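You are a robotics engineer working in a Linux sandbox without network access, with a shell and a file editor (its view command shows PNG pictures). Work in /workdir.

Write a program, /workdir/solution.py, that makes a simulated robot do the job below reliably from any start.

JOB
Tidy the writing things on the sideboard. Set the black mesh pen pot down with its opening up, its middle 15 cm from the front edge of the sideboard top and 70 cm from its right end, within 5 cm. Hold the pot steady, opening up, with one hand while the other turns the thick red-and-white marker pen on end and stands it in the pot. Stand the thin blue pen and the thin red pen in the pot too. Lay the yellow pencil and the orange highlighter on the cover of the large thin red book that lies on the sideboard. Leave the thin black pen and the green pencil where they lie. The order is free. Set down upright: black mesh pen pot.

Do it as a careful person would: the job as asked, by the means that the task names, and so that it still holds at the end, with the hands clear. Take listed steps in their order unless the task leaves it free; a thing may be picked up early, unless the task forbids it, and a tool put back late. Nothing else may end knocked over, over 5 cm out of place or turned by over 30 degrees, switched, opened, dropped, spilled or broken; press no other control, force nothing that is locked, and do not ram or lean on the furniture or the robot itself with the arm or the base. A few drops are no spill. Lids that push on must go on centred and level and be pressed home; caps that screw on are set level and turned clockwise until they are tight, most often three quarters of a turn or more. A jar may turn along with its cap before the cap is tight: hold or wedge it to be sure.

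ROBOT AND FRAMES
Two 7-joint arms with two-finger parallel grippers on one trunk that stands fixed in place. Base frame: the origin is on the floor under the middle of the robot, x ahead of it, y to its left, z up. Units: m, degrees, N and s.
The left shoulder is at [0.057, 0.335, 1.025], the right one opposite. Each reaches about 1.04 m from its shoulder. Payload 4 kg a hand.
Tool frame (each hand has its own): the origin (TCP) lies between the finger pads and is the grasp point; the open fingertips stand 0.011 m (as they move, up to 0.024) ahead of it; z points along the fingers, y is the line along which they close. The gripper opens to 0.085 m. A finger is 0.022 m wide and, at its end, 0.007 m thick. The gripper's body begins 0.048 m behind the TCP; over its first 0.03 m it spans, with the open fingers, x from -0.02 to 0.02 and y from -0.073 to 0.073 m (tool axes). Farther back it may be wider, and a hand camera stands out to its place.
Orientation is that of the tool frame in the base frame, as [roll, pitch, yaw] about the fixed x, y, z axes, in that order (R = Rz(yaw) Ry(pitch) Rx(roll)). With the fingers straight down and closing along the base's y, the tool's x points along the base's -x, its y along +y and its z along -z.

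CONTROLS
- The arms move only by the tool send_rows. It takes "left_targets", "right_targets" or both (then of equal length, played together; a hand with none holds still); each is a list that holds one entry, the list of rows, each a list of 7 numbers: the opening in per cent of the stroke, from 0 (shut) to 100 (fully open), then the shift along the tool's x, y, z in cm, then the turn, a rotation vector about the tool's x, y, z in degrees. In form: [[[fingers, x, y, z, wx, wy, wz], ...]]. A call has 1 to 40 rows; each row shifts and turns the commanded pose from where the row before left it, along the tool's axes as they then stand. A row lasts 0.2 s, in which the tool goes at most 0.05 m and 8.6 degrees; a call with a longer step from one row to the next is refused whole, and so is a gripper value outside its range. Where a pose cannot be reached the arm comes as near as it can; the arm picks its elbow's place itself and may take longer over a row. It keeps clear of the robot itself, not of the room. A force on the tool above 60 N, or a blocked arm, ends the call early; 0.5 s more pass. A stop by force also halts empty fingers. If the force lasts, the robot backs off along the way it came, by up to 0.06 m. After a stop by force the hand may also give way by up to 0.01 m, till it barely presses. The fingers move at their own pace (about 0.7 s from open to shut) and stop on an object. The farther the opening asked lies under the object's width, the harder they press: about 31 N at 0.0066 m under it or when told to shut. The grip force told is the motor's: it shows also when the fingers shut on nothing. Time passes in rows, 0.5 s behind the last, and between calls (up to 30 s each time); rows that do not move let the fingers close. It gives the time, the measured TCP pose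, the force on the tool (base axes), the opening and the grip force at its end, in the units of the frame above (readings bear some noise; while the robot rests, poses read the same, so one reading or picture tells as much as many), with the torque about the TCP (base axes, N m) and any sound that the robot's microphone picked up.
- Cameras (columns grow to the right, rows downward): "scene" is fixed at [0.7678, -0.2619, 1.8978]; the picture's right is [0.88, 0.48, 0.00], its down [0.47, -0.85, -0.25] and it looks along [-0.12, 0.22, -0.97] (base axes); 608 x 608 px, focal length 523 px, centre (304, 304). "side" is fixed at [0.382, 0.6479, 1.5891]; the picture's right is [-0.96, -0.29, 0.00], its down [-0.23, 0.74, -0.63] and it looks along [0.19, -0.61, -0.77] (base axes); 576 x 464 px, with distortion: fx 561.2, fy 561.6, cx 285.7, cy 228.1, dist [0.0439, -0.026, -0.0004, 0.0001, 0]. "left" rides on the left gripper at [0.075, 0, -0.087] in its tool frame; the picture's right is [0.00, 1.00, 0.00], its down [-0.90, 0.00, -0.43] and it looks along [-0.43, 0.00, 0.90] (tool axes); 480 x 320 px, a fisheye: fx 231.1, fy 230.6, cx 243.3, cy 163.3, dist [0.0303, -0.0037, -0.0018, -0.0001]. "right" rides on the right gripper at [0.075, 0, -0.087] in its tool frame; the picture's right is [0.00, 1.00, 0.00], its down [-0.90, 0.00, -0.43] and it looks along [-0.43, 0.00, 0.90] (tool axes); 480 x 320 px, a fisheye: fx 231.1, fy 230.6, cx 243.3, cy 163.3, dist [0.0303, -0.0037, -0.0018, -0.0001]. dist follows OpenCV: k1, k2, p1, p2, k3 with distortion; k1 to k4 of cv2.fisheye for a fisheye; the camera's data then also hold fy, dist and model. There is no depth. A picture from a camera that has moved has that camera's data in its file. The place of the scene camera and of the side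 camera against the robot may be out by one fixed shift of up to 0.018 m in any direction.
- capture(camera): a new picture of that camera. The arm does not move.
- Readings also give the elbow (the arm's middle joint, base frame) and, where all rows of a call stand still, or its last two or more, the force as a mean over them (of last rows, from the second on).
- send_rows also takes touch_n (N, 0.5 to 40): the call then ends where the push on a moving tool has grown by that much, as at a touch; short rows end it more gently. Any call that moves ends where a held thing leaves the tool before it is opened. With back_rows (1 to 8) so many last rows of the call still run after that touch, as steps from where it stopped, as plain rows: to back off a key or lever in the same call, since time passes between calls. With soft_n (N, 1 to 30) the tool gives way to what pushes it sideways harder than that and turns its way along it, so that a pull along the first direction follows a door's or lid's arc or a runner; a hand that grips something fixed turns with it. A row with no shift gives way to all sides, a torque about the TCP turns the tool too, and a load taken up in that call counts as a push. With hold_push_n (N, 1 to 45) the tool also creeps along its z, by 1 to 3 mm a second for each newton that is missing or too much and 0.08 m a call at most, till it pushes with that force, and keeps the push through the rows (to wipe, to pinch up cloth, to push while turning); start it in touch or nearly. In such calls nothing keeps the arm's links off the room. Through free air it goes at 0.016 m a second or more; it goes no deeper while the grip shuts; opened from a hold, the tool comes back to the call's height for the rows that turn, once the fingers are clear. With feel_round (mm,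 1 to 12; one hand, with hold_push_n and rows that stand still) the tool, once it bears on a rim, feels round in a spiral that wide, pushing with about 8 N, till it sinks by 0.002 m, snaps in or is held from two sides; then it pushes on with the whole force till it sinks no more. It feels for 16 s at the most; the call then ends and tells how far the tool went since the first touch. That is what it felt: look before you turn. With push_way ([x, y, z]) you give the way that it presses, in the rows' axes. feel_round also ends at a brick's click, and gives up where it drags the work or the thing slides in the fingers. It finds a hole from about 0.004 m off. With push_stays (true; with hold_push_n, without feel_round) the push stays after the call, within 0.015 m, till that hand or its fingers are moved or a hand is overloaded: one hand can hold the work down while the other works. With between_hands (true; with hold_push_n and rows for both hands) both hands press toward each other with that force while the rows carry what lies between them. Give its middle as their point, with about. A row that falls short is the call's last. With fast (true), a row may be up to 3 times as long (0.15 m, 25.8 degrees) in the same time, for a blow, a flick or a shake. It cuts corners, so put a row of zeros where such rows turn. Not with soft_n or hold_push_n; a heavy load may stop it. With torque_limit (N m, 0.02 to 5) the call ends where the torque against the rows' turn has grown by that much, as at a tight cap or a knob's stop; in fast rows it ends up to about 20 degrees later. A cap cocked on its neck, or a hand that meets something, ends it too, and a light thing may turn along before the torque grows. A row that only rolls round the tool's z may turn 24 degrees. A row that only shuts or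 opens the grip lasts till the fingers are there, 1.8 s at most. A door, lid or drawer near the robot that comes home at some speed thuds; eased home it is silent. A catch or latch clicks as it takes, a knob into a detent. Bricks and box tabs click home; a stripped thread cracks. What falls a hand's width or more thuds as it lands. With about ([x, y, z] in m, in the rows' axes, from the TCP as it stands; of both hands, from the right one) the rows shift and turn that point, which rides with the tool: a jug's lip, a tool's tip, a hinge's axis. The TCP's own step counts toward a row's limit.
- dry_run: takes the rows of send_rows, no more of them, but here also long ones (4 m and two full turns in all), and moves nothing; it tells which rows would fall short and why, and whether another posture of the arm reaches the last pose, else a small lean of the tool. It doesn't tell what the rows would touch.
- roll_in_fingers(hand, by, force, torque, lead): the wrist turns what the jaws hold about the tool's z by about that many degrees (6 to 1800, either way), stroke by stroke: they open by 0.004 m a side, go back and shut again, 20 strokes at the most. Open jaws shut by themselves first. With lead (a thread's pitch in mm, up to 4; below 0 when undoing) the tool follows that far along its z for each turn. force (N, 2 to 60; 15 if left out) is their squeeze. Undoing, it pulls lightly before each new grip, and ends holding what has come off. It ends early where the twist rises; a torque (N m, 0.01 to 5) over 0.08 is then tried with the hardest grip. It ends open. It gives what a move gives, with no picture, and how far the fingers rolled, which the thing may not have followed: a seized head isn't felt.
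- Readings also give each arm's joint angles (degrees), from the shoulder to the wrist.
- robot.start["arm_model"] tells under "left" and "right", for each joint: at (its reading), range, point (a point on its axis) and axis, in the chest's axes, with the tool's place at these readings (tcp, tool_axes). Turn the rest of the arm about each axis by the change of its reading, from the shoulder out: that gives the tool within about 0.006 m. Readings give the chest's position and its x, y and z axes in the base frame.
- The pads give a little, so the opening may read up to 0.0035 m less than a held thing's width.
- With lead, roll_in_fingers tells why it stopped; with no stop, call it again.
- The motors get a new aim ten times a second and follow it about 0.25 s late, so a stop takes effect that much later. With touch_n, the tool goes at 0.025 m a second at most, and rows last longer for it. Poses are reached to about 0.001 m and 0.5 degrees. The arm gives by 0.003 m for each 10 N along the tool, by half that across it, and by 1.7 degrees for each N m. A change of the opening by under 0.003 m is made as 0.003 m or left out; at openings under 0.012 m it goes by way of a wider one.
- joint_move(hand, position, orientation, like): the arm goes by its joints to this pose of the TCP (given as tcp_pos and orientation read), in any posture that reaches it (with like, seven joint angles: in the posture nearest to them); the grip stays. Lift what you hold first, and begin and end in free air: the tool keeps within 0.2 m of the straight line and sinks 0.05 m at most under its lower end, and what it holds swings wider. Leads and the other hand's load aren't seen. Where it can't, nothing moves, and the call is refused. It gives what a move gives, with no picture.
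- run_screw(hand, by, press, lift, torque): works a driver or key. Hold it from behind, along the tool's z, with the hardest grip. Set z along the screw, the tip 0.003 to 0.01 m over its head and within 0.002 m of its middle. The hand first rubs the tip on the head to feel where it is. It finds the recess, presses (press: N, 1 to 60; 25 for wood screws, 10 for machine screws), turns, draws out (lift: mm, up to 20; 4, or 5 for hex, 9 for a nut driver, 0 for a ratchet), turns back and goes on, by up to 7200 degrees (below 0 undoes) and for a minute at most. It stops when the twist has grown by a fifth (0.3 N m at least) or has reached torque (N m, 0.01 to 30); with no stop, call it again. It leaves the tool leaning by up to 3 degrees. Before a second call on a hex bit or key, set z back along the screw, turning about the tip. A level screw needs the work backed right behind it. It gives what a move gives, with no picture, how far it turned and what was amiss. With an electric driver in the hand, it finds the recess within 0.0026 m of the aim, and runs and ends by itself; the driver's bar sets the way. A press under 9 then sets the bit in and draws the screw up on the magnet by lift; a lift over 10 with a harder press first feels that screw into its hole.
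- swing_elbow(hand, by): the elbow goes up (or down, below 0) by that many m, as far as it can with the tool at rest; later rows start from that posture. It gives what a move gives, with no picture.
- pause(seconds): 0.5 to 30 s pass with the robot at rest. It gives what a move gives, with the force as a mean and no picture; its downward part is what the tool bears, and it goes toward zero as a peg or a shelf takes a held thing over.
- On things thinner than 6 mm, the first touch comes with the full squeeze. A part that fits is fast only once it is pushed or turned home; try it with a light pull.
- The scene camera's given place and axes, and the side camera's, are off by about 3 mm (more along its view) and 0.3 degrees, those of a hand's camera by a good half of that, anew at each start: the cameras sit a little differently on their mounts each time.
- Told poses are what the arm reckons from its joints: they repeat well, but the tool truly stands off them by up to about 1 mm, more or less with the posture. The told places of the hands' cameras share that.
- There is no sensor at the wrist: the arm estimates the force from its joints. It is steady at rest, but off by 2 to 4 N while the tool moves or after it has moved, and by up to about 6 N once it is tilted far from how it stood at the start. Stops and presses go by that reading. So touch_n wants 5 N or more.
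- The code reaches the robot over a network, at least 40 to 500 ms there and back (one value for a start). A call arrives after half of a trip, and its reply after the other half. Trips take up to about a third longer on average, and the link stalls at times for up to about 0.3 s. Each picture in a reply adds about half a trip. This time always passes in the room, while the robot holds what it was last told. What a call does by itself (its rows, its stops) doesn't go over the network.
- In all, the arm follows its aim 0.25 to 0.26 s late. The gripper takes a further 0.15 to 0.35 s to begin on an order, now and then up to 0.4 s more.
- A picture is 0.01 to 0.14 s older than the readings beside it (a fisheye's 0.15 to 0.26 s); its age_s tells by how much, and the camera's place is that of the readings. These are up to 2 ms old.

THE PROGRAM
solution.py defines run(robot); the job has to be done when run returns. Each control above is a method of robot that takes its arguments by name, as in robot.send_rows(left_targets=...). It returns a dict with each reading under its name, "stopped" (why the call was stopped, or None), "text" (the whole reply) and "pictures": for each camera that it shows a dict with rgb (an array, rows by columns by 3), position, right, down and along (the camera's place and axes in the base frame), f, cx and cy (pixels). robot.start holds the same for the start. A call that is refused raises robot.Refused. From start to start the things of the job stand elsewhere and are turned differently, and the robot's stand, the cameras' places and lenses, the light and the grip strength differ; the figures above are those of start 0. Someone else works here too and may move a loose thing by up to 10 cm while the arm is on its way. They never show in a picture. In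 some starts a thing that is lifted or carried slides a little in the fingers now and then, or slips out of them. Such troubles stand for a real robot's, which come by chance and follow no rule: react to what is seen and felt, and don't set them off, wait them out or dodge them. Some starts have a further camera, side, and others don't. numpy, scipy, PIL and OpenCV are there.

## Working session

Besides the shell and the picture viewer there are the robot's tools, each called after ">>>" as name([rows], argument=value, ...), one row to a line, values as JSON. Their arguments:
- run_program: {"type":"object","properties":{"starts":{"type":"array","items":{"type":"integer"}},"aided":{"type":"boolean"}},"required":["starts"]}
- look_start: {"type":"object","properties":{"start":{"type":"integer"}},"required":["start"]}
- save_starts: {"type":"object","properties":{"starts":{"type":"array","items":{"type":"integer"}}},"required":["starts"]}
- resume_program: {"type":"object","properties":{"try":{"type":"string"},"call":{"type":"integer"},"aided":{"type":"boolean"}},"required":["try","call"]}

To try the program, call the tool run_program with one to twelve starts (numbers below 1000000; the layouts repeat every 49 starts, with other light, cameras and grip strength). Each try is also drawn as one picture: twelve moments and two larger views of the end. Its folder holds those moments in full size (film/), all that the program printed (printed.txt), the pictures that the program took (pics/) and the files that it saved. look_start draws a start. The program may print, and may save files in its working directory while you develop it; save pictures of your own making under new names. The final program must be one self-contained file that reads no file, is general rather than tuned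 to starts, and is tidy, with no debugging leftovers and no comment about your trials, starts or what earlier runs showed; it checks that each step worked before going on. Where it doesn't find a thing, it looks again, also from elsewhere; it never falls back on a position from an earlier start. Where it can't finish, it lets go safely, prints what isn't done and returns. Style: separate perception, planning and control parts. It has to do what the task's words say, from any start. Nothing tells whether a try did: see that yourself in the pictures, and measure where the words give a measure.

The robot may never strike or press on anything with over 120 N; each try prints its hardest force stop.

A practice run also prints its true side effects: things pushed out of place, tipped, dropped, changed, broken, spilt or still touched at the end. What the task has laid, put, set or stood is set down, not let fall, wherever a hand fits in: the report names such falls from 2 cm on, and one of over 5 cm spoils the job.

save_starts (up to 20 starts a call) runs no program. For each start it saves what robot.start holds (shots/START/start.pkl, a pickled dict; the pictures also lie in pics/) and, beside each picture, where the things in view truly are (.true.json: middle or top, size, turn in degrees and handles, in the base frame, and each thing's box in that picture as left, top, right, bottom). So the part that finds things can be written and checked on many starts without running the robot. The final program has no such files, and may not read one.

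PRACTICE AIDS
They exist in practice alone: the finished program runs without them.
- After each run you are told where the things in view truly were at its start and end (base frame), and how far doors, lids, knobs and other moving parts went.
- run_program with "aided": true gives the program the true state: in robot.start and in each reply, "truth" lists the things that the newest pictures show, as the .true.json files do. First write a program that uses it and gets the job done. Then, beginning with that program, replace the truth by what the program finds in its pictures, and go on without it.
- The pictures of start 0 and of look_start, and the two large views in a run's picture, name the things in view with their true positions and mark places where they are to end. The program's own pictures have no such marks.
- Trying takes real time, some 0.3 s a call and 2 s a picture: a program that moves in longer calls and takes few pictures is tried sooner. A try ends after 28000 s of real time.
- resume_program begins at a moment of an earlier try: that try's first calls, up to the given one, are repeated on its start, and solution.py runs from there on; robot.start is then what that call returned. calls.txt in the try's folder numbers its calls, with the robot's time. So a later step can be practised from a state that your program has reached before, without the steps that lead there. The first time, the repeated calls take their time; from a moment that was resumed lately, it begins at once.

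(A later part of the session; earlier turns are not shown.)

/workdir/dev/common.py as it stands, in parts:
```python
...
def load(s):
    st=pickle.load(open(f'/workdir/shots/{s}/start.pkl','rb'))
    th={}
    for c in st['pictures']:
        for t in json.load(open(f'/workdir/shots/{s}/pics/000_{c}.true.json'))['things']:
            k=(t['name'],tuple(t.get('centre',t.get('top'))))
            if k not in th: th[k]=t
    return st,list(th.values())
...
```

View /workdir/dev/v.png

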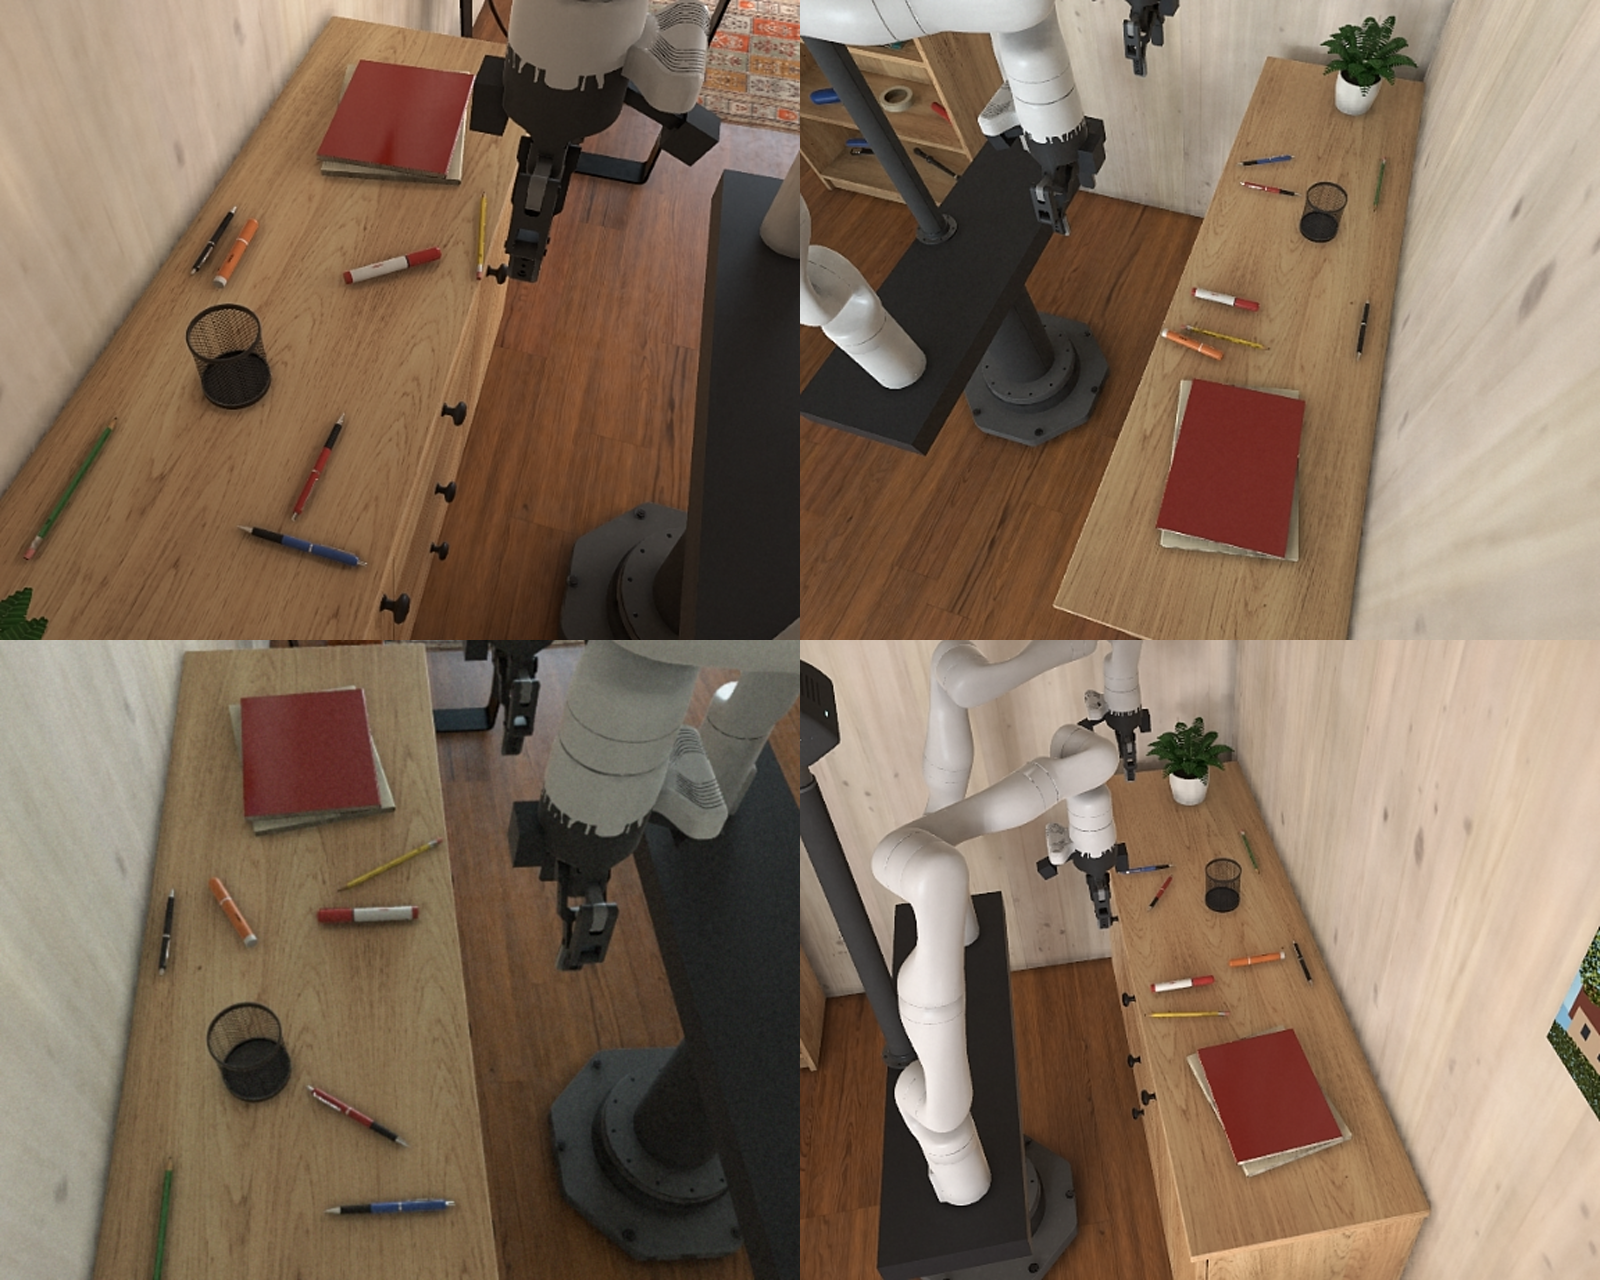

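```bash
cd /workdir; python3 - <<'E'
import sys; sys.path.insert(0,'dev')
from common import *
from scipy.spatial.transform import Rotation as Rot
def fk(m,q):
    R=np.eye(3);t=np.zeros(3);pts=[];axs=[]
    for i in range(7):
        p=R@np.array(m['point'][i])+t;a=R@np.array(m['axis'][i]);a/=np.linalg.norm(a)
        pts.append(p);axs.append(a)
        Ri=Rot.from_rotvec(a*np.radians(q[i]-m['at'][i])).as_matrix()
        R=Ri@R;t=Ri@(t-p)+p
    return R@np.array(m['tcp'])+t,R@np.array(m['tool_axes']).T,np.array(pts),np.array(axs)
np.set_printoptions(precision=4,suppress=True,linewidth=200)
for s in [0,30]:
  st,_=load(s)
  for h in ['left','right']:
    p,R,pts,axs=fk(st['arm_model'][h],np.zeros(7))
    print(h,p,R.ravel());print(np.hstack([pts,axs]))
for s in range(49):
    st,_=load(s)
    print(s,np.round(st['left_tcp_pos'],2),np.round(st['left_joint angles']),np.round(st['right_tcp_pos'],2),np.round(st['right_joint angles']))
E
```

```text
left [0.0601 0.3287 1.0447] [-1.     -0.      0.0001  0.     -1.     -0.      0.0001 -0.      1.    ]
[[ 0.06    0.33   -0.1284  0.      0.     -1.    ]
 [ 0.06    0.3354 -0.     -0.      1.      0.    ]
 [ 0.06    0.3417  0.2103  0.     -0.      1.    ]
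 [ 0.06    0.3353  0.4208 -0.      1.      0.    ]
 [ 0.06    0.329   0.6292  0.     -0.      1.    ]
 [ 0.06    0.3289  0.7352  0.      1.      0.    ]
 [ 0.06    0.3287  0.9027  0.0001 -0.      1.    ]]
right [ 0.0601 -0.3287  1.0446] [-1.     -0.0001  0.0001  0.0001 -1.     -0.0001  0.0001 -0.0001  1.    ]
[[ 0.06   -0.33   -0.1284  0.      0.      1.    ]
 [ 0.06   -0.3354  0.      0.0001  1.      0.    ]
 [ 0.06   -0.3417  0.2104  0.      0.     -1.    ]
 [ 0.06   -0.3353  0.4208  0.0001  1.      0.    ]
 [ 0.0601 -0.329   0.6292  0.      0.     -1.    ]
 [ 0.06   -0.3288  0.7351  0.0001  1.      0.0001]
 [ 0.06   -0.3287  0.9026 -0.0001  0.0001 -1.    ]]
left [0.0601 0.3287 1.0446] [-1.      0.0001 -0.     -0.0001 -1.      0.     -0.      0.      1.    ]
[[ 0.06    0.33   -0.1284  0.      0.     -1.    ]
 [ 0.06    0.3354 -0.      0.      1.      0.    ]
 [ 0.06    0.3417  0.2103 -0.      0.      1.    ]
 [ 0.06    0.3354  0.4207  0.      1.     -0.0001]
 [ 0.06    0.329   0.6292 -0.0001  0.0001  1.    ]
 [ 0.06    0.3288  0.7351 -0.0001  1.      0.    ]
 [ 0.06    0.3286  0.9026 -0.      0.      1.    ]]
right [ 0.06   -0.3286  1.0446] [-1.      0.0001  0.0001 -0.0001 -1.     -0.      0.0001 -0.      1.    ]
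[[ 0.06   -0.33   -0.1284  0.      0.      1.    ]
 [ 0.06   -0.3354 -0.     -0.      1.      0.    ]
 [ 0.06   -0.3418  0.2104  0.     -0.     -1.    ]
 [ 0.06   -0.3354  0.4208 -0.0001  1.     -0.    ]
 [ 0.06   -0.329   0.6292  0.0001 -0.     -1.    ]
 [ 0.06   -0.3289  0.7351 -0.0001  1.      0.    ]
 [ 0.06   -0.3286  0.9026 -0.0001  0.     -1.    ]]
0 [0.4  0.22 1.18] [-33.  18. -73.  74.  18. 101. 144.] [ 0.44 -0.13  1.12] [  6.  19. -32.  74.  10.  91. 144.]
1 [0.29 0.59 1.18] [ -29.    5.   23.   76.   -2.   99. -128.] [ 0.36 -0.11  1.18] [ 34.   9.  -3.  72.   1.  99. 143.]
2 [0.29 0.59 1.19] [  -9.    6.   46.   75.   -4.  101. -126.] [ 0.36 -0.11  1.16] [ 35.   8.  -2.  76.   0.  95. 143.]
3 [0.34 0.16 1.21] [ 30.   3.  -2.  74.   0. 103. 149.] [ 0.43 -0.16  1.11] [  1.  16. -34.  78.   9.  88. 146.]
4 [0.4  0.22 1.12] [  1.   7. -19.  85.   2.  88. 160.] [ 0.36 -0.1   1.18] [ 36.   9.  -1.  73.   0.  98. 143.]
5 [0.41 0.21 1.15] [-16.  11. -43.  78.   7.  94. 153.] [ 0.43 -0.17  1.13] [ -1.  15. -34.  76.   8.  92. 148.]
6 [0.33 0.19 1.2 ] [ 41.  -1.  13.  79.   0. 102. 152.] [ 0.45 -0.12  1.09] [  9.  20. -29.  76.  10.  86. 142.]
7 [0.42 0.19 1.14] [  5.  11. -20.  78.   4.  92. 155.] [ 0.36 -0.11  1.18] [ 32.   8.  -5.  73.   1.  99. 143.]
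8 [0.28 0.6  1.17] [ -27.    5.   26.   79.   -2.   96. -127.] [ 0.36 -0.11  1.17] [ 35.   8.  -1.  75.   0.  97. 144.]
9 [0.41 0.21 1.14] [-34.  24. -81.  80.  24.  96. 136.] [ 0.43 -0.16  1.14] [  0.  16. -34.  73.   9.  94. 148.]
10 [0.33 0.17 1.2 ] [ 38.   1.   9.  77.  -0. 102. 151.] [ 0.45 -0.1   1.09] [ 13.  21. -26.  75.   9.  86. 142.]
11 [0.35 0.15 1.21] [ 31.   5.  -1.  71.   0. 104. 148.] [ 0.43 -0.17  1.09] [-14.  18. -50.  84.  13.  84. 144.]
12 [0.4  0.23 1.15] [-22.   8. -46.  80.   6.  94. 157.] [ 0.36 -0.11  1.17] [ 36.   8.   0.  76.   0.  97. 144.]
13 [0.31 0.21 1.21] [ 34.  -4.   8.  81.   1. 104. 154.] [ 0.45 -0.1   1.09] [ 16.  21. -22.  74.   8.  86. 143.]
14 [0.42 0.34 1.12] [-57.  29. -91.  83.  29.  96. 150.] [ 0.45 -0.07  1.09] [ 22.  23. -18.  70.   7.  87. 141.]
15 [0.28 0.6  1.13] [ -56.    5.   -5.   87.    0.   88. -129.] [ 0.35 -0.13  1.2 ] [ 32.   6.  -2.  72.   0. 102. 146.]
16 [0.41 0.22 1.18] [  3.   8. -18.  74.   3.  98. 159.] [ 0.44 -0.12  1.11] [  7.  20. -32.  74.  10.  89. 142.]
17 [0.32 0.19 1.2 ] [ 26.  -1.  -1.  80.   0. 101. 152.] [ 0.45 -0.09  1.12] [ 21.  22. -18.  67.   6.  92. 143.]
18 [0.33 0.17 1.18] [ 22.   1.  -7.  82.   0.  98. 150.] [ 0.35 -0.14  1.19] [ 34.   5.   1.  75.  -0.  99. 147.]
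19 [0.4  0.23 1.15] [-21.   8. -43.  80.   5.  94. 158.] [ 0.37 -0.07  1.13] [ 39.  12.  -1.  77.   0.  91. 140.]
20 [0.3  0.22 1.21] [ 40.  -6.  14.  81.   1. 104. 154.] [ 0.43 -0.16  1.09] [ -4.  17. -40.  82.  11.  84. 144.]
21 [0.43 0.15 1.13] [  8.  15. -24.  74.   6.  92. 149.] [ 0.44 -0.15  1.09] [  2.  18. -34.  81.  10.  85. 145.]
22 [0.4  0.23 1.11] [-24.   9. -48.  87.   7.  87. 156.] [ 0.44 -0.14  1.12] [  2.  19. -37.  74.  11.  90. 142.]
23 [0.41 0.2  1.14] [ -8.  10. -35.  80.   6.  91. 154.] [ 0.43 -0.16  1.09] [-10.  18. -47.  83.  14.  85. 142.]
24 [0.39 0.24 1.15] [-27.   7. -48.  82.   5.  94. 160.] [ 0.45 -0.11  1.09] [ 13.  20. -25.  76.   8.  86. 143.]
25 [0.41 0.21 1.14] [-36.  23. -82.  80.  23.  96. 137.] [ 0.35 -0.12  1.17] [ 31.   6.  -4.  78.   0.  96. 145.]
26 [0.32 0.2  1.21] [ 64.  -3.  35.  79.   2. 104. 151.] [ 0.44 -0.13  1.09] [  6.  19. -31.  79.  10.  85. 144.]
27 [0.33 0.18 1.19] [ 17.  -0. -11.  81.  -0.  99. 152.] [ 0.44 -0.14  1.09] [  1.  19. -37.  80.  11.  85. 142.]
28 [0.37 0.27 1.14] [  8.   0.  -3.  90.   0.  90. 170.] [ 0.37 -0.07  1.18] [ 39.  13.  -0.  67.   0. 100. 140.]
29 [0.34 0.16 1.19] [ 24.   3.  -7.  77.   0. 100. 149.] [ 0.35 -0.15  1.17] [ 32.   4.   0.  80.   0.  96. 148.]
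30 [0.38 0.26 1.15] [120. -26.  74.  87.  25. 100. 137.] [ 0.37 -0.07  1.16] [ 39.  13.  -1.  71.   0.  96. 140.]
31 [0.39 0.24 1.18] [132. -30.  75.  79.  30. 106. 130.] [ 0.44 -0.14  1.11] [  2.  18. -36.  76.  11.  89. 144.]
32 [0.43 0.17 1.15] [  8.  13. -22.  74.   5.  94. 152.] [ 0.43 -0.16  1.12] [ -2.  16. -36.  78.   9.  90. 147.]
33 [0.49 0.4  1.11] [  26.   20.   52.   77.  -16.   91. -155.] [ 0.37 -0.07  1.14] [ 39.  12.  -1.  75.   0.  92. 140.]
34 [0.41 0.2  1.16] [  8.   9. -14.  76.   2.  96. 158.] [ 0.43 -0.16  1.15] [  0.  16. -34.  73.   9.  94. 147.]
35 [0.39 0.24 1.15] [ -8.   5. -24.  82.   2.  93. 163.] [ 0.36 -0.1   1.18] [ 38.  10.  -0.  72.   0.  98. 142.]
36 [0.39 0.25 1.12] [-43.  10. -67.  88.   9.  88. 156.] [ 0.44 -0.13  1.12] [  4.  19. -35.  73.  11.  91. 143.]
37 [0.43 0.17 1.13] [ -1.  14. -33.  77.   8.  91. 149.] [ 0.34 -0.16  1.17] [ 13.   3. -20.  81.   1.  96. 147.]
38 [0.39 0.24 1.14] [-48.  17. -83.  84.  17.  93. 146.] [ 0.37 -0.06  1.13] [ 39.  13.  -2.  76.   0.  91. 139.]
39 [0.34 0.15 1.19] [ 30.   4.  -3.  77.   0.  99. 148.] [ 0.45 -0.11  1.13] [ 13.  20. -25.  69.   8.  93. 144.]
40 [0.4  0.23 1.15] [-15.   8. -37.  82.   4.  92. 159.] [ 0.36 -0.12  1.2 ] [ 32.   8.  -4.  70.   0. 102. 145.]
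41 [0.38 0.27 1.19] [  8.   2.  -4.  78.   0. 100. 168.] [ 0.37 -0.05  1.09] [ 34.  15. -10.  81.   3.  84. 136.]
42 [0.3  0.58 1.2 ] [ -31.    5.   18.   74.   -2.  101. -131.] [ 0.44 -0.13  1.12] [  6.  19. -32.  74.  10.  90. 144.]
43 [0.39 0.25 1.13] [-34.   7. -54.  87.   6.  89. 160.] [ 0.36 -0.11  1.16] [ 35.   8.  -1.  76.   0.  96. 144.]
44 [0.34 0.17 1.19] [ 31.   2.   1.  78.   0. 101. 150.] [ 0.36 -0.11  1.19] [ 32.   9.  -5.  70.   1. 101. 143.]
45 [0.41 0.2  1.16] [  4.   9. -19.  76.   3.  95. 157.] [ 0.36 -0.1   1.16] [ 34.   9.  -3.  76.   0.  95. 143.]
46 [0.42 0.35 1.15] [  33.    6.   42.   82.   -4.   93. -172.] [ 0.37 -0.05  1.16] [ 42.  15.   0.  68.   0.  97. 138.]
47 [0.34 0.16 1.17] [ 13.   3. -20.  80.   1.  97. 148.] [ 0.35 -0.14  1.19] [ 33.   5.   0.  76.  -0. 100. 147.]
48 [0.39 0.25 1.14] [-39.   7. -60.  86.   6.  90. 160.] [ 0.45 -0.1   1.09] [ 11.  22. -31.  74.  12.  87. 139.]
```

```bash
cd /workdir; cat > dev/explib.py <<'E'
import numpy as np, pickle, time
from scipy.spatial.transform import Rotation as Rot
np.set_printoptions(precision=4,suppress=True,linewidth=200)
class X:
    def __init__(s,robot):
        s.r=robot; s.last=robot.start; s.g={'left':100,'right':100}; s.n=0
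    def pose(s,h):
        return np.array(s.last[h+'_tcp_pos']),Rot.from_euler('xyz',s.last[h+'_orientation'],degrees=True).as_matrix()
    def rows(s,h,wps,step=0.04,ang=7,g=None):
        p,R=s.pose(h); rows=[]
        if g is not None: s.g[h]=g
        for P,Q in wps:
            P=np.array(P,float)
            rv=Rot.from_matrix(R.T@Q).as_rotvec()
            n=max(1,int(np.ceil(max(np.linalg.norm(P-p)/step,np.degrees(np.linalg.norm(rv))/ang))))
            d=(P-p)/n
            for i in range(n):
                rows.append([s.g[h],*(R.T@d*100),*np.degrees(rv/n)]); R=R@Rot.from_rotvec(rv/n).as_matrix()
            p=P
        return [[float(v) for v in r] for r in rows]
    def move(s,h,wps,step=0.04,ang=7,g=None,**kw):
        rows=s.rows(h,wps,step,ang,g)
        for i in range(0,len(rows),40):
            s.last=s.r.send_rows(**{h+'_targets':[rows[i:i+40]]},**kw)
            if s.last['stopped']: break
        p,R=s.pose(h)
        print(h,'t',s.last['time'],'p',p,'err',p-wps[-1][0],round(np.degrees(Rot.from_matrix(R.T@wps[-1][1]).magnitude()),2),'q',s.last[h+'_joint angles'],'F',s.last[h+'_wrist_force'],'w',s.last[h+'_width'],s.last['stopped'])
        return s.last
    def grip(s,h,g):
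        s.g[h]=g
        s.last=s.r.send_rows(**{h+'_targets':[[[g,0,0,0,0,0,0]]]})
        print('grip',h,g,s.last[h+'_width'],s.last[h+'_grasp_force'],s.last[h+'_wrist_force'],s.last['time'],s.last['stopped'])
    def cap(s,c,tag=''):
        r=s.r.capture(camera=c)
        pickle.dump({'pic':r['pictures'][c],'state':{k:v for k,v in s.last.items() if k not in('pictures','arm_model')},'truth':r.get('truth')},open(f'cap_{s.n:03d}_{c}_{tag}.pkl','wb')); s.n+=1
        return r
def frame(z,x):
    z=np.array(z,float);z/=np.linalg.norm(z);x=np.array(x,float);x-=z*(x@z);x/=np.linalg.norm(x)
    return np.column_stack([x,np.cross(z,x),z])
def hd(a): return np.array([np.cos(np.radians(a)),np.sin(np.radians(a)),0])
DOWN=np.array([0,0,-1.])
E
cat dev/explib.py > solution.py; cat >> solution.py <<'E'
def run(robot):
    x=X(robot)
    print(robot.start.keys()); print(robot.start.get('truth'))
    r=robot.dry_run(right_targets=[x.rows('right',[([0.6,-0.3,1.1],frame(DOWN,hd(180))),([1.0,-0.3,0.9],frame(DOWN,hd(180)))],step=0.2)])
    print(r)
    r=robot.dry_run(right_targets=[x.rows('right',[([0.5,-0.2,1.1],frame(DOWN,hd(90))),([0.5,-0.2,1.1],frame(DOWN,hd(0)))],ang=45)])
    print(r)
    r=robot.dry_run(right_targets=[x.rows('right',[([0.5,-0.2,1.1],frame(DOWN,hd(-90))),([0.5,-0.2,1.1],frame(DOWN,hd(0)))],ang=45)])
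    print(r)
    t=time.time()
    r=robot.joint_move(hand='right',position=[0.55,-0.35,1.12],orientation=[180,0,0],like=[0,30,0,60,0,90,0])
    print({k:v for k,v in r.items() if k!='pictures'},list(r.get('pictures',{})),time.time()-t); x.last=r
    r=robot.joint_move(hand='left',position=[0.55,0.3,1.12],orientation=[180,0,0],like=[0,30,0,60,0,90,0]); x.last=r
    print(r['text'])
    t=time.time()
    r=x.cap('right','survey'); print({k:v for k,v in r.items() if k!='pictures'},time.time()-t)
    x.cap('left','survey'); x.cap('scene'); x.cap('side')
    t=time.time()
    r=x.move('right',[([0.595,-0.038,0.92],frame(DOWN,hd(38)))],g=50)
    print({k:v for k,v in r.items() if k!='pictures'},list(r.get('pictures',{})),time.time()-t)
    x.cap('right','marker')
    x.move('left',[([0.57,0.362,0.92],frame(DOWN,hd(0)))],g=35)
    x.cap('left','blue'); x.cap('side')
E
```

```text
(no output)
```

>>> run_program(starts=[0], aided=true)

```text
start 0: the program ran to its end; ended at 27 s after 14 calls; force stops 0; side effects: none; picture: runs/004_start0/film.png
truly, at the start (base frame, m): pen pot middle [0.72, 0.192, 0.849], turned -90.0 degrees; sideboard top top [0.688, 0.07, 0.8], turned -90.0 degrees; marker pen middle [0.595, -0.038, 0.809], turned -142.0 degrees; pen middle [0.57, 0.362, 0.805], turned 0.0 degrees; pen middle [0.583, 0.27, 0.805], turned -93.0 degrees; pencil middle [0.496, -0.138, 0.804], turned -79.0 degrees; paperback middle [0.68, -0.35, 0.817], turned -63.0 degrees; highlighter middle [0.807, 0.0, 0.808], turned -88.0 degrees
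truly, at the end (base frame, m): pen pot middle [0.72, 0.192, 0.849], turned -90.0 degrees; sideboard top top [0.688, 0.07, 0.8], turned -90.0 degrees; marker pen middle [0.595, -0.038, 0.809], turned -142.0 degrees; pen middle [0.57, 0.362, 0.805], turned 0.0 degrees; pen middle [0.583, 0.27, 0.805], turned -93.0 degrees; pencil middle [0.496, -0.138, 0.804], turned -79.0 degrees; paperback middle [0.68, -0.35, 0.817], turned -63.0 degrees; highlighter middle [0.807, 0.0, 0.808], turned -88.0 degrees; pen middle [0.847, -0.018, 0.805], turned -90.0 degrees; pencil middle [0.83, 0.37, 0.804], turned -90.0 degrees; top sideboard drawer middle [0.622, 0.07, 0.63], slid to 0.0 (shut 0.0, open 0.308); fern middle [0.73, 0.63, 0.919], turned -90.0 degrees; paperback middle [0.68, -0.35, 0.806], turned 76.0 degrees
truly, parts that move: top sideboard drawer slides from 0 (shut) to 308 (open) mm: 0 at the start, 0 to 0 on the way, 0 at the end
1, -0.8], 'left_moment': [0.02, -0.06, 0.0], 'left_width': 0.0853, 'left_grasp_force': 0.0, 'left_joint angles': [2.0, 25.3, -2.4, 60.4, 1.1, 94.7, -4.1], 'left_elbow': [0.239, 0.3291, 1.405], 'right_tcp_pos': [0.5945, -0.0367, 0.9198], 'right_orientation': [179.9, 0.2, 37.9], 'right_wrist_force': [-0.8, 1.8, -0.5], 'right_moment': [-0.2, -0.12, 0.07], 'right_width': 0.0429, 'right_grasp_force': 0.0, 'right_joint angles': [24.8, 47.4, -8.8, 58.1, 6.8, 75.0, 5.3], 'right_elbow': [0.343, -0.2051, 1.3102], "right joints allow a turn about the tool's z of": [200.0, -190.0], 'chest position': [-0.0001, 0.0001, 1.0247], 'chest axes': [[1.0, 0.0, 0.0], [0.0, 1.0, 0.0], [0.0, 0.0, 1.0]], 'truth': [{'name': 'pen pot', 'centre': [0.72, 0.192, 0.849], 'size': [0.08, 0.08, 0.098], 'yaw': -90.0, 'tilt': 0, 'foot_top_z': [0.8, 0.898]}, {'name': 'sideboard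 top', 'top': [0.688, 0.07, 0.8], 'size': [1.34, 0.408], 'yaw': -90.0}, {'name': 'marker pen', 'centre': [0.595, -0.038, 0.809], 'size': [0.135, 0.02, 0.018], 'yaw': -142.0, 'tilt': 0, 'foot_top_z': [0.8, 0.818]}, {'name': 'pen', 'centre': [0.57, 0.362, 0.805], 'size': [0.142, 0.012, 0.01], 'yaw': 0.0, 'tilt': 0, 'foot_top_z': [0.8, 0.81]}, {'name': 'pen', 'centre': [0.583, 0.27, 0.805], 'size': [0.142, 0.012, 0.01], 'yaw': -93.0, 'tilt': 0, 'foot_top_z': [0.8, 0.81]}, {'name': 'pencil', 'centre': [0.496, -0.138, 0.804], 'size': [0.172, 0.008, 0.008], 'yaw': -79.0, 'tilt': 0, 'foot_top_z': [0.8, 0.808]}, {'name': 'paperback', 'centre': [0.68, -0.35, 0.817], 'size': [0.01, 0.2, 0.26], 'yaw': -63.0, 'tilt': 90, 'foot_top_z': [0.812, 0.822]}, {'name': 'highlighter', 'centre': [0.807, 0.0, 0.808], 'size': [0.122, 0.017, 0.017], 'yaw': -88.0, 'tilt': 0, 'foot_top_z': [0.8, 0.817]}, {'name': 'pen', 'centre': [0.847, -0.018, 0.805], 'size': [0.142, 0.012, 0.01], 'yaw': -90.0, 'tilt': 0, 'foot_top_z': [0.8, 0.81]}, {'name': 'top sideboard drawer', 'centre': [0.622, 0.07, 0.63], 'handles': [[0.466, 0.07, 0.66]], 'moves': 'slides', 'axis': [-1.0, 0.0, 0.0], 'now': 0.0, 'shut_open': [0.0, 0.308]}, {'name': 'paperback', 'centre': [0.68, -0.35, 0.806], 'size': [0.012, 0.21, 0.28], 'yaw': 76.0, 'tilt': 90, 'foot_top_z': [0.8, 0.812]}, {'name': 'pencil', 'centre': [0.83, 0.37, 0.804], 'size': [0.172, 0.008, 0.008], 'yaw': -90.0, 'tilt': 0, 'foot_top_z': [0.8, 0.808]}]} [] 2.20306658744812
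left t 25.9 p [0.5711 0.3616 0.9196] err [ 0.0011 -0.0004 -0.0004] 0.32 q [-3.8, 33.7, 0.2, 84.0, -0.5, 62.3, 4.1] F [0.0, -1.2, 0.0] w 0.0297 None
```

```bash
cd /workdir; ls -R runs/004_start0; cat runs/004_start0/calls.txt | cut -c1-200; grep -v "^\[{'name" runs/004_start0/printed.txt | sed "s/'truth':.*//" | cut -c1-1500
```

```text
runs/004_start0:
calls.txt
cap_000_right_survey.pkl
cap_001_left_survey.pkl
cap_002_scene_.pkl
cap_003_side_.pkl
cap_004_right_marker.pkl
cap_005_left_blue.pkl
cap_006_side_.pkl
film
film.png
pics
printed.txt
solution.py

runs/004_start0/film:
00_0s.png
01_0s.png
02_9s.png
03_9s.png
04_18s.png
05_18s.png
06_19s.png
07_19s.png
08_26s.png
09_26s.png
10_27s.png
11_27s.png

runs/004_start0/pics:
000_left.json
000_left.png
000_right.json
000_right.png
000_scene.json
000_scene.png
000_side.json
000_side.png
008_right.json
008_right.png
009_left.json
009_left.png
010_scene.json
010_scene.png
011_side.json
011_side.png
013_right.json
013_right.png
016_left.json
016_left.png
017_side.json
017_side.png
1 0.2 s dry_run
2 0.7 s dry_run
3 1.1 s dry_run
4 9.3 s joint_move
5 17.8 s joint_move
6 18.2 s capture
7 18.8 s capture
8 19.4 s capture
9 20.1 s capture
10 23.1 s send_rows
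11 23.6 s capture
12 25.9 s send_rows
13 26.3 s capture
14 26.9 s capture
dict_keys(['stopped', 'text', 'time', 'left_tcp_pos', 'left_orientation', 'left_wrist_force', 'left_moment', 'left_width', 'left_grasp_force', 'left_joint angles', 'left_elbow', 'right_tcp_pos', 'right_orientation', 'right_wrist_force', 'right_moment', 'right_width', 'right_grasp_force', 'right_joint angles', 'right_elbow', 'chest position', 'chest axes', 'truth', 'pictures', 'arm_model'])
{'stopped': None, 'text': 'right hand would fall short: row 3, 4, 5 (row 3: joint 7 at its end (1 is at the shoulder); short by 0.017 m and 0.0 degrees; no clear posture reaches the last pose from here)', 'right hand would fall short': 'row 3, 4, 5 (row 3: joint 7 at its end (1 is at the shoulder); short by 0.017 m and 0.0 degrees; no clear posture reaches the last pose from here)', 
{'stopped': None, 'text': 'every row is in reach', 'every row is in reach': '', 
{'stopped': None, 'text': 'right hand would fall short: row 3, 4, 5 (row 3: joint 6, 7 at its end (1 is at the shoulder); short by 0.026 m and 25.0 degrees; another posture of the arm reaches the last pose)', 'right hand would fall short': 'row 3, 4, 5 (row 3: joint 6, 7 at its end (1 is at the shoulder); short by 0.026 m and 25.0 degrees; another posture of the arm reaches the last pose)', 
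{'stopped': None, 'text': 'time: 9.3\nleft_tcp_pos: [0.4041, 0.2191, 1.1778]\nleft_orientation: [-180.0, 0.0, 180.0]\nleft_wrist_force: [0.2, -0.2, -0.3]\nleft_moment: [-0.02, -0.07, 0.12]\nleft_width: 0.0853\nleft_grasp_force: 0.1\nleft_joint angles: [-33.1, 18.1, -73.4, 73.5, 17.6, 100.7, 143.9]\nleft_elbow: [0.1592, 0.4058, 1.4269]\nright_tcp_pos: [0.5504, -0.3503, 1.1203]\nright_orientation: [180.0, -0.1, -0.1]\nright_wrist_force: [-1.3, 0.4, 0.3]\nright_moment: [-0.13, -0.13, 0.07]\nright_width: 0.0853\nright_grasp_force: 0.0\nright_joint angles: [-1.9, 24.8, 1.2, 60.9, -0.5, 94.2, 2.8]\nright_elbow: [0.2371, -0.3411, 1.4071]\nchest position: [-0.0001, 0.0001, 1.0247]\nchest axes: [[1.0, 0.0, 0.0], [0.0, 1.0, 0.0], [0.0, 0.0, 1.0]]', 'time': 9.3, 'left_tcp_pos': [0.4041, 0.2191, 1.1778], 'left_orientation': [-180.0, 0.0, 180.0], 'left_wrist_force': [0.2, -0.2, -0.3], 'left_moment': [-0.02, -0.07, 0.12], 'left_width': 0.0853, 'left_grasp_force': 0.1, 'left_joint angles': [-33.1, 18.1, -73.4, 73.5, 17.6, 100.7, 143.9], 'left_elbow': [0.1592, 0.4058, 1.4269], 'right_tcp_pos': [0.5504, -0.3503, 1.1203], 'right_orientation': [180.0, -0.1, -0.1], 'right_wrist_force': [-1.3, 0.4, 0.3], 'right_moment': [-0.13, -0.13, 0.07], 'right_width': 0.0853, 'right_grasp_force': 0.0, 'right_joint angles': [-1.9, 24.8, 1.2, 60.9, -0.5, 94.2, 2.8], 'right_elbow': [0.2371, -0.3411, 1.4071], 'chest position': [-0.0001, 0.0001, 1.0247], 'chest axes': [[1.0, 0.0, 0.0], [0.0, 1.0, 0.0], [0.0, 0.0,
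time: 17.8
left_tcp_pos: [0.5502, 0.3003, 1.1202]
left_orientation: [-179.9, 0.3, 0.1]
left_wrist_force: [0.0, -0.6, -0.4]
left_moment: [0.15, -0.06, 0.07]
left_width: 0.0853
left_grasp_force: 0.0
left_joint angles: [2.0, 25.3, -2.4, 60.3, 1.1, 94.7, -4.1]
left_elbow: [0.2398, 0.3292, 1.4051]
right_tcp_pos: [0.5504, -0.3502, 1.1204]
right_orientation: [180.0, -0.1, 0.0]
right_wrist_force: [-2.6, 1.8, 0.2]
right_moment: [-0.29, -0.36, 0.02]
right_width: 0.0853
right_grasp_force: 0.0
right_joint angles: [-1.9, 24.8, 1.2, 60.9, -0.5, 94.2, 2.8]
right_elbow: [0.2371, -0.3411, 1.4071]
chest position: [-0.0001, 0.0001, 1.0247]
chest axes: [[1.0, 0.0, 0.0], [0.0, 1.0, 0.0], [0.0, 0.0, 1.0]]
{'stopped': None, 'text': 'taken', 'taken': '', 
right t 23.1 p [ 0.5945 -0.0367  0.9198] err [-0.0005  0.0013 -0.0002] 0.24 q [24.8, 47.4, -8.8, 58.1, 6.8, 75.0, 5.3] F [-0.8, 1.8, -0.5] w 0.0429 None
{'stopped': None, 'text': "time: 23.1\nleft_tcp_pos: [0.55, 0.3003, 1.1202]\nleft_orientation: [-179.9, 0.3, 0.0]\nleft_wrist_force: [-0.4, -0.1, -0.8]\nleft_moment: [0.02, -0.06, 0.0]\nleft_width: 0.0853\nleft_grasp_force: 0.0\nleft_joint angles: [2.0, 25.3, -2.4, 60.4, 1.1, 94.7, -4.1]\nleft_elbow: [0.239, 0.3291, 1.405]\nright_tcp_pos: [0.5945, -0.0367, 0.9198]\nright_orientation: [179.9, 0.2, 37.9]\nright_wrist_force: [-0.8, 1.8, -0.5]\nright_moment: [-0.2, -0.12, 0.07]\nright_width: 0.0429\nright_grasp_force: 0.0\nright_joint angles: [24.8, 47.4, -8.8, 58.1, 6.8, 75.0, 5.3]\nright_elbow: [0.343, -0.2051, 1.3102]\nright joints allow a turn about the tool's z of: [200.0, -190.0]\nchest position: [-0.0001, 0.0001, 1.0247]\nchest axes: [[1.0, 0.0, 0.0], [0.0, 1.0, 0.0], [0.0, 0.0, 1.0]]", 'time': 23.1, 'left_tcp_pos': [0.55, 0.3003, 1.1202], 'left_orientation': [-179.9, 0.3, 0.0], 'left_wrist_force':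 [-0.4, -0.1, -0.8], 'left_moment': [0.02, -0.06, 0.0], 'left_width': 0.0853, 'left_grasp_force': 0.0, 'left_joint angles': [2.0, 25.3, -2.4, 60.4, 1.1, 94.7, -4.1], 'left_elbow': [0.239, 0.3291, 1.405], 'right_tcp_pos': [0.5945, -0.0367, 0.9198], 'right_orientation': [179.9, 0.2, 37.9], 'right_wrist_force': [-0.8, 1.8, -0.5], 'right_moment': [-0.2, -0.12, 0.07], 'right_width': 0.0429, 'right_grasp_force': 0.0, 'right_joint angles': [24.8, 47.4, -8.8, 58.1, 6.8, 75.0, 5.3], 'right_elbow': [0.343, -0.2051, 1.3102], "right joints allow a turn about the tool's z of": [200.0, -190.0]
left t 25.9 p [0.5711 0.3616 0.9196] err [ 0.0011 -0.0004 -0.0004] 0.32 q [-3.8, 33.7, 0.2, 84.0, -0.5, 62.3, 4.1] F [0.0, -1.2, 0.0] w 0.0297 None
```

```bash
cd /workdir; cat > dev/mont.py <<'E'
import sys,cv2,numpy as np
# usage: mont.py out cols width files...
out,cols,w=sys.argv[1],int(sys.argv[2]),int(sys.argv[3])
ims=[]
for f in sys.argv[4:]:
    im=cv2.imread(f); im=cv2.resize(im,(w,int(im.shape[0]*w/im.shape[1])),interpolation=cv2.INTER_CUBIC if w>im.shape[1] else cv2.INTER_AREA)
    cv2.putText(im,f.split('/')[-1][:-4],(5,18),0,0.6,(0,255,0),1); ims.append(im)
while len(ims)%cols: ims.append(np.zeros_like(ims[0]))
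rows=[]
for i in range(0,len(ims),cols):
    h=max(m.shape[0] for m in ims[i:i+cols])
    rows.append(np.hstack([np.pad(m,((0,h-m.shape[0]),(0,0),(0,0))) for m in ims[i:i+cols]]))
cv2.imwrite(out,np.vstack(rows))
E
P=runs/004_start0/pics; python3 dev/mont.py dev/v.png 2 800 $P/008_right.png $P/009_left.png $P/013_right.png $P/016_left.png
```

```text
(no output)
```

View /workdir/dev/v.png

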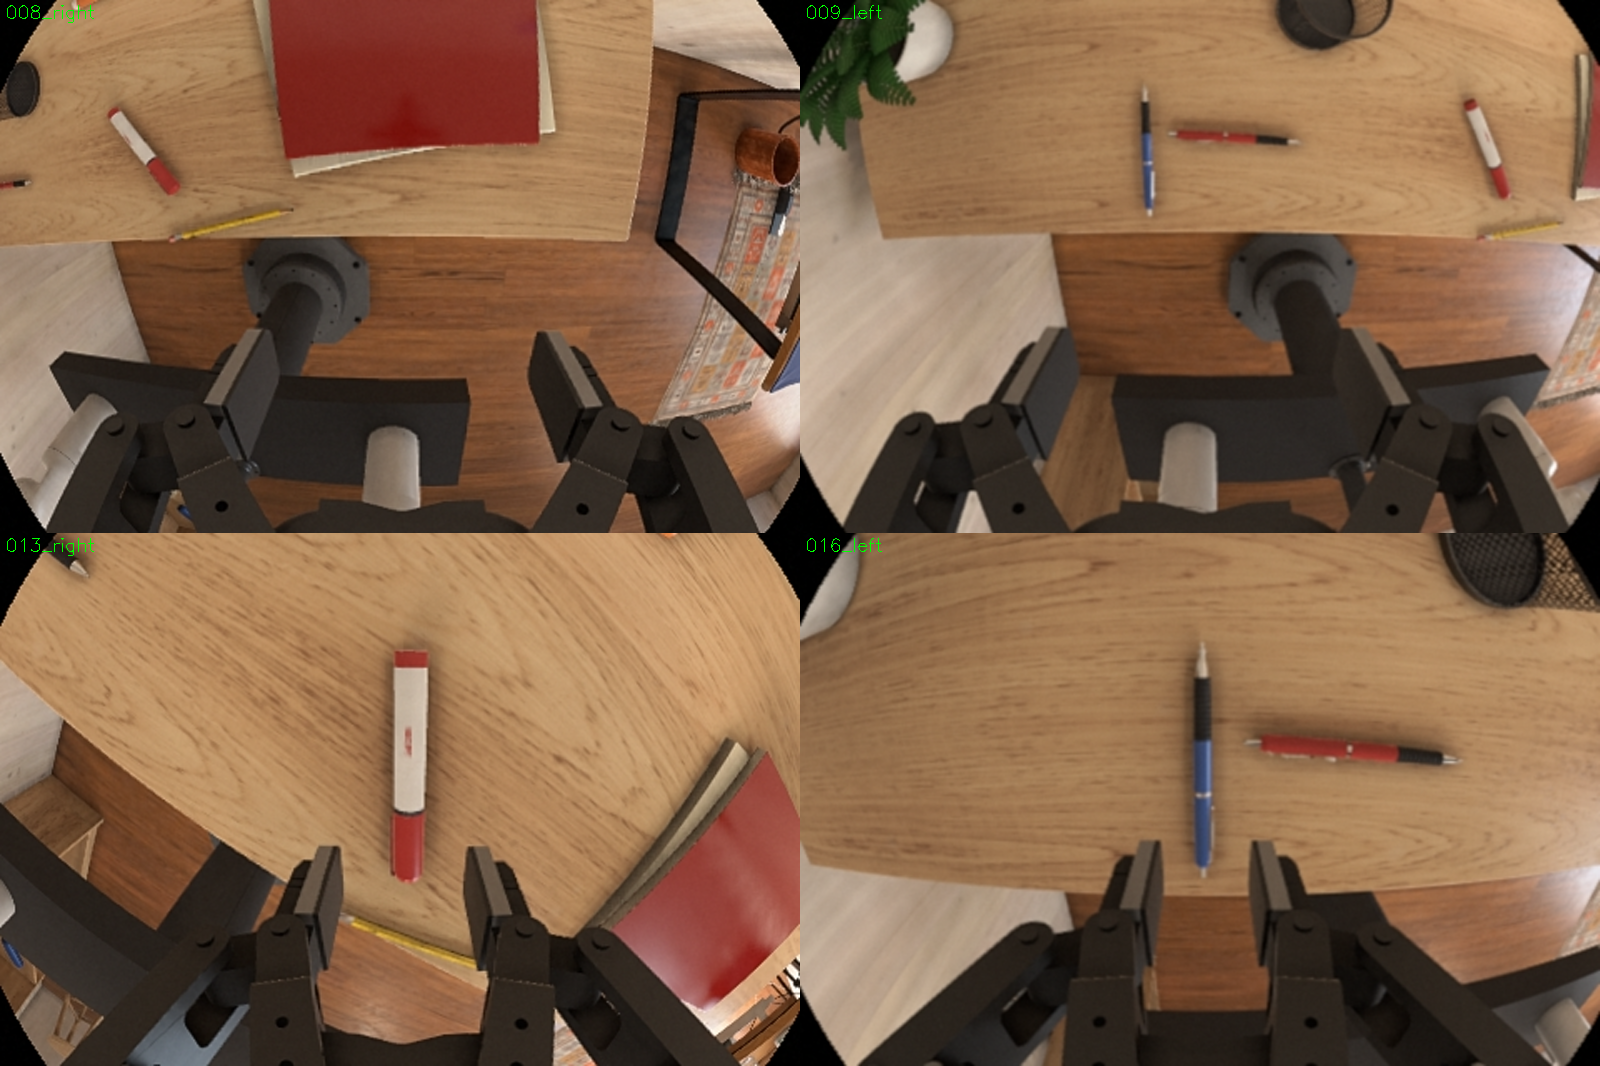

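```bash
cd /workdir; cat dev/explib.py > solution.py; cat >> solution.py <<'E'
def tilt(az,pitch):
    d=hd(az); a=np.radians(pitch)
    return frame(d*np.cos(a)+DOWN*np.sin(a),[0,0,1]+d*0.5 if pitch>80 else [0,0,1])
def tr(r):
    for t in r.get('truth',[]):
        if t['name'] in('pen pot','marker pen','pen','pencil','highlighter'): print('   ',t['name'],t['centre'],t['yaw'],t['tilt'],t['foot_top_z'])
def run(robot):
    x=X(robot)
    x.last=robot.joint_move(hand='right',position=[0.55,-0.2,1.0],orientation=[180,0,0],like=[0,30,0,60,0,90,0])
    x.last=robot.joint_move(hand='left',position=[0.55,0.3,1.05],orientation=[180,0,0],like=[0,30,0,60,0,90,0])
    R=frame(DOWN,hd(0))
    for g,step in [(100,0.002),(50,0.002),(30,0.001),(30,0.004),(10,0.002),(0,0.002)]:
        x.move('right',[([0.62,-0.14,0.835],R)],g=g)
        x.move('right',[([0.62,-0.14,0.803],R)],step=step,touch_n=5)
        r=robot.pause(seconds=0.5); print('   pause',r['right_tcp_pos'],r['right_wrist_force'])
    x.move('right',[([0.62,-0.14,0.93],R)],g=60)
    x.move('right',[([0.496,-0.138,0.90],frame(DOWN,hd(101)))])
    x.cap('right','pencil')
    x.move('right',[([0.72,-0.05,0.93],tilt(20,60))])
    x.cap('right','highl')
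    x.move('right',[([0.5,-0.3,1.05],R)])
    P=np.array([0.72,0.192,0.868]); Q=tilt(-45,22)
    x.move('left',[(P-Q[:,2]*0.1+[0,0,0.05],Q)],g=100)
    x.move('left',[(P-Q[:,2]*0.1,Q)],g=100)
    x.cap('left','pot'); x.cap('side'); x.cap('scene')
    x.move('left',[(P-Q[:,2]*0.003,Q)],step=0.01)
    tr(x.cap('left','pot2'))
    x.grip('left',85)
    x.move('left',[(P-Q[:,2]*0.003+[0,0,0.015],Q)],step=0.005)
    tr(x.cap('side'))
    G=np.array([0.628,0.07,0.868]); Q2=tilt(-75,22)
    x.move('left',[(G-Q2[:,2]*0.003+[0,0,0.015],Q2)],step=0.02,ang=5)
    x.move('left',[(G-Q2[:,2]*0.003+[0,0,-0.005],Q2)],step=0.002,touch_n=5)
    tr(x.cap('side')); x.cap('scene'); x.cap('left')
E
```

```text
(no output)
```

>>> run_program(starts=[0], aided=true)

```text
start 0: the program ran to its end; ended at 88 s after 41 calls; force stops 0; side effects: pens is still touched; picture: runs/005_start0/film.png
truly, at the start (base frame, m): pen pot middle [0.72, 0.192, 0.849], turned -90.0 degrees; sideboard top top [0.688, 0.07, 0.8], turned -90.0 degrees; marker pen middle [0.595, -0.038, 0.809], turned -142.0 degrees; pen middle [0.57, 0.362, 0.805], turned 0.0 degrees; pen middle [0.583, 0.27, 0.805], turned -93.0 degrees; pencil middle [0.496, -0.138, 0.804], turned -79.0 degrees; paperback middle [0.68, -0.35, 0.817], turned -63.0 degrees; highlighter middle [0.807, 0.0, 0.808], turned -88.0 degrees
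truly, at the end (base frame, m): pen pot middle [0.629, 0.069, 0.849], turned -119.0 degrees; sideboard top top [0.688, 0.07, 0.8], turned -90.0 degrees; marker pen middle [0.595, -0.038, 0.809], turned -142.0 degrees; pen middle [0.57, 0.362, 0.805], turned 0.0 degrees; pencil middle [0.496, -0.138, 0.804], turned -79.0 degrees; paperback middle [0.68, -0.35, 0.817], turned -63.0 degrees; highlighter middle [0.807, 0.0, 0.808], turned -88.0 degrees; top sideboard drawer middle [0.622, 0.07, 0.63], slid to 0.0 (shut 0.0, open 0.308); pen middle [0.847, -0.018, 0.805], turned -90.0 degrees; paperback middle [0.68, -0.35, 0.806], turned 76.0 degrees; pencil middle [0.83, 0.37, 0.804], turned -90.0 degrees
truly, parts that move: top sideboard drawer slides from 0 (shut) to 308 (open) mm: 0 at the start, 0 to 0 on the way, 0 at the end
007 -0.0015 -0.0003] 0.1 q [5.5, 18.3, 2.7, 83.6, -0.9, 78.1, -2.6] F [0.3, 1.6, -1.2] w 0.0513 None
left t 69.8 p [0.6538 0.2578 0.9559] err [-0.0006  0.0002  0.0004] 0.43 q [-59.8, 68.4, -73.7, 111.6, -8.4, -0.6, 83.1] F [2.1, 0.3, 1.9] w 0.0853 None
left t 71.2 p [0.6546 0.2568 0.9048] err [ 0.0002 -0.0008 -0.0007] 0.46 q [-59.1, 76.4, -71.6, 112.0, -4.0, -4.0, 85.7] F [1.8, -0.2, -0.7] w 0.0853 None
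left t 75.9 p [0.7183 0.1949 0.8688] err [ 0.0003  0.0009 -0.0003] 0.34 q [-45.7, 80.2, -68.6, 102.1, -3.4, -7.7, 84.4] F [0.6, 0.0, 0.3] w 0.0853 None
    pen pot [0.72, 0.192, 0.849] -90.0 0 [0.8, 0.898]
    marker pen [0.595, -0.038, 0.809] -142.0 0 [0.8, 0.818]
    pen [0.57, 0.362, 0.805] 0.0 0 [0.8, 0.81]
    pen [0.583, 0.27, 0.805] -93.0 0 [0.8, 0.81]
    pencil [0.496, -0.138, 0.804] -79.0 0 [0.8, 0.808]
    highlighter [0.807, 0.0, 0.808] -88.0 0 [0.8, 0.817]
    pencil [0.83, 0.37, 0.804] -90.0 0 [0.8, 0.808]
    pen [0.847, -0.018, 0.805] -90.0 0 [0.8, 0.81]
grip left 85 0.0772 18.2 [0.9, -0.1, 0.1] 78.0 None
left t 79.8 p [0.7176 0.1936 0.8836] err [-0.0004 -0.0004 -0.0005] 0.22 q [-45.8, 78.6, -69.1, 102.6, -4.0, -7.6, 83.5] F [1.6, 0.6, -2.2] w 0.0772 None
    pen pot [0.721, 0.191, 0.863] -89.0 0 [0.814, 0.913]
    marker pen [0.595, -0.038, 0.809] -142.0 0 [0.8, 0.818]
    pen [0.57, 0.362, 0.805] 0.0 0 [0.8, 0.81]
    pen [0.583, 0.27, 0.805] -93.0 0 [0.8, 0.81]
    pencil [0.496, -0.138, 0.804] -79.0 0 [0.8, 0.808]
    highlighter [0.807, 0.0, 0.808] -88.0 0 [0.8, 0.817]
    pencil [0.83, 0.37, 0.804] -90.0 0 [0.8, 0.808]
    pen [0.847, -0.018, 0.805] -90.0 0 [0.8, 0.81]
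left t 82.9 p [0.6275 0.0732 0.8847] err [0.0002 0.0005 0.0006] 0.31 q [-37.9, 79.7, -69.7, 95.5, -1.9, 19.3, 90.9] F [3.1, 0.2, 0.2] w 0.0772 None
left t 86.0 p [0.6283 0.0724 0.8692] err [ 0.001  -0.0003  0.0051] 0.26 q [-37.5, 81.2, -69.0, 95.1, -1.3, 19.0, 91.3] F [2.0, 0.9, 2.2] w 0.0772 stopped in row 11 (left hand): the force on the tool changed by as much as was asked; the commanded pose now lies on the row's line, as far along as the tool got
    pen pot [0.629, 0.069, 0.849] -119.0 0 [0.8, 0.898]
    marker pen [0.595, -0.038, 0.809] -142.0 0 [0.8, 0.818]
    pen [0.57, 0.362, 0.805] 0.0 0 [0.8, 0.81]
    pen [0.583, 0.27, 0.805] -93.0 0 [0.8, 0.81]
    pencil [0.496, -0.138, 0.804] -79.0 0 [0.8, 0.808]
    highlighter [0.807, 0.0, 0.808] -88.0 0 [0.8, 0.817]
    pen [0.847, -0.018, 0.805] -90.0 0 [0.8, 0.81]
    pencil [0.83, 0.37, 0.804] -90.0 0 [0.8, 0.808]
```

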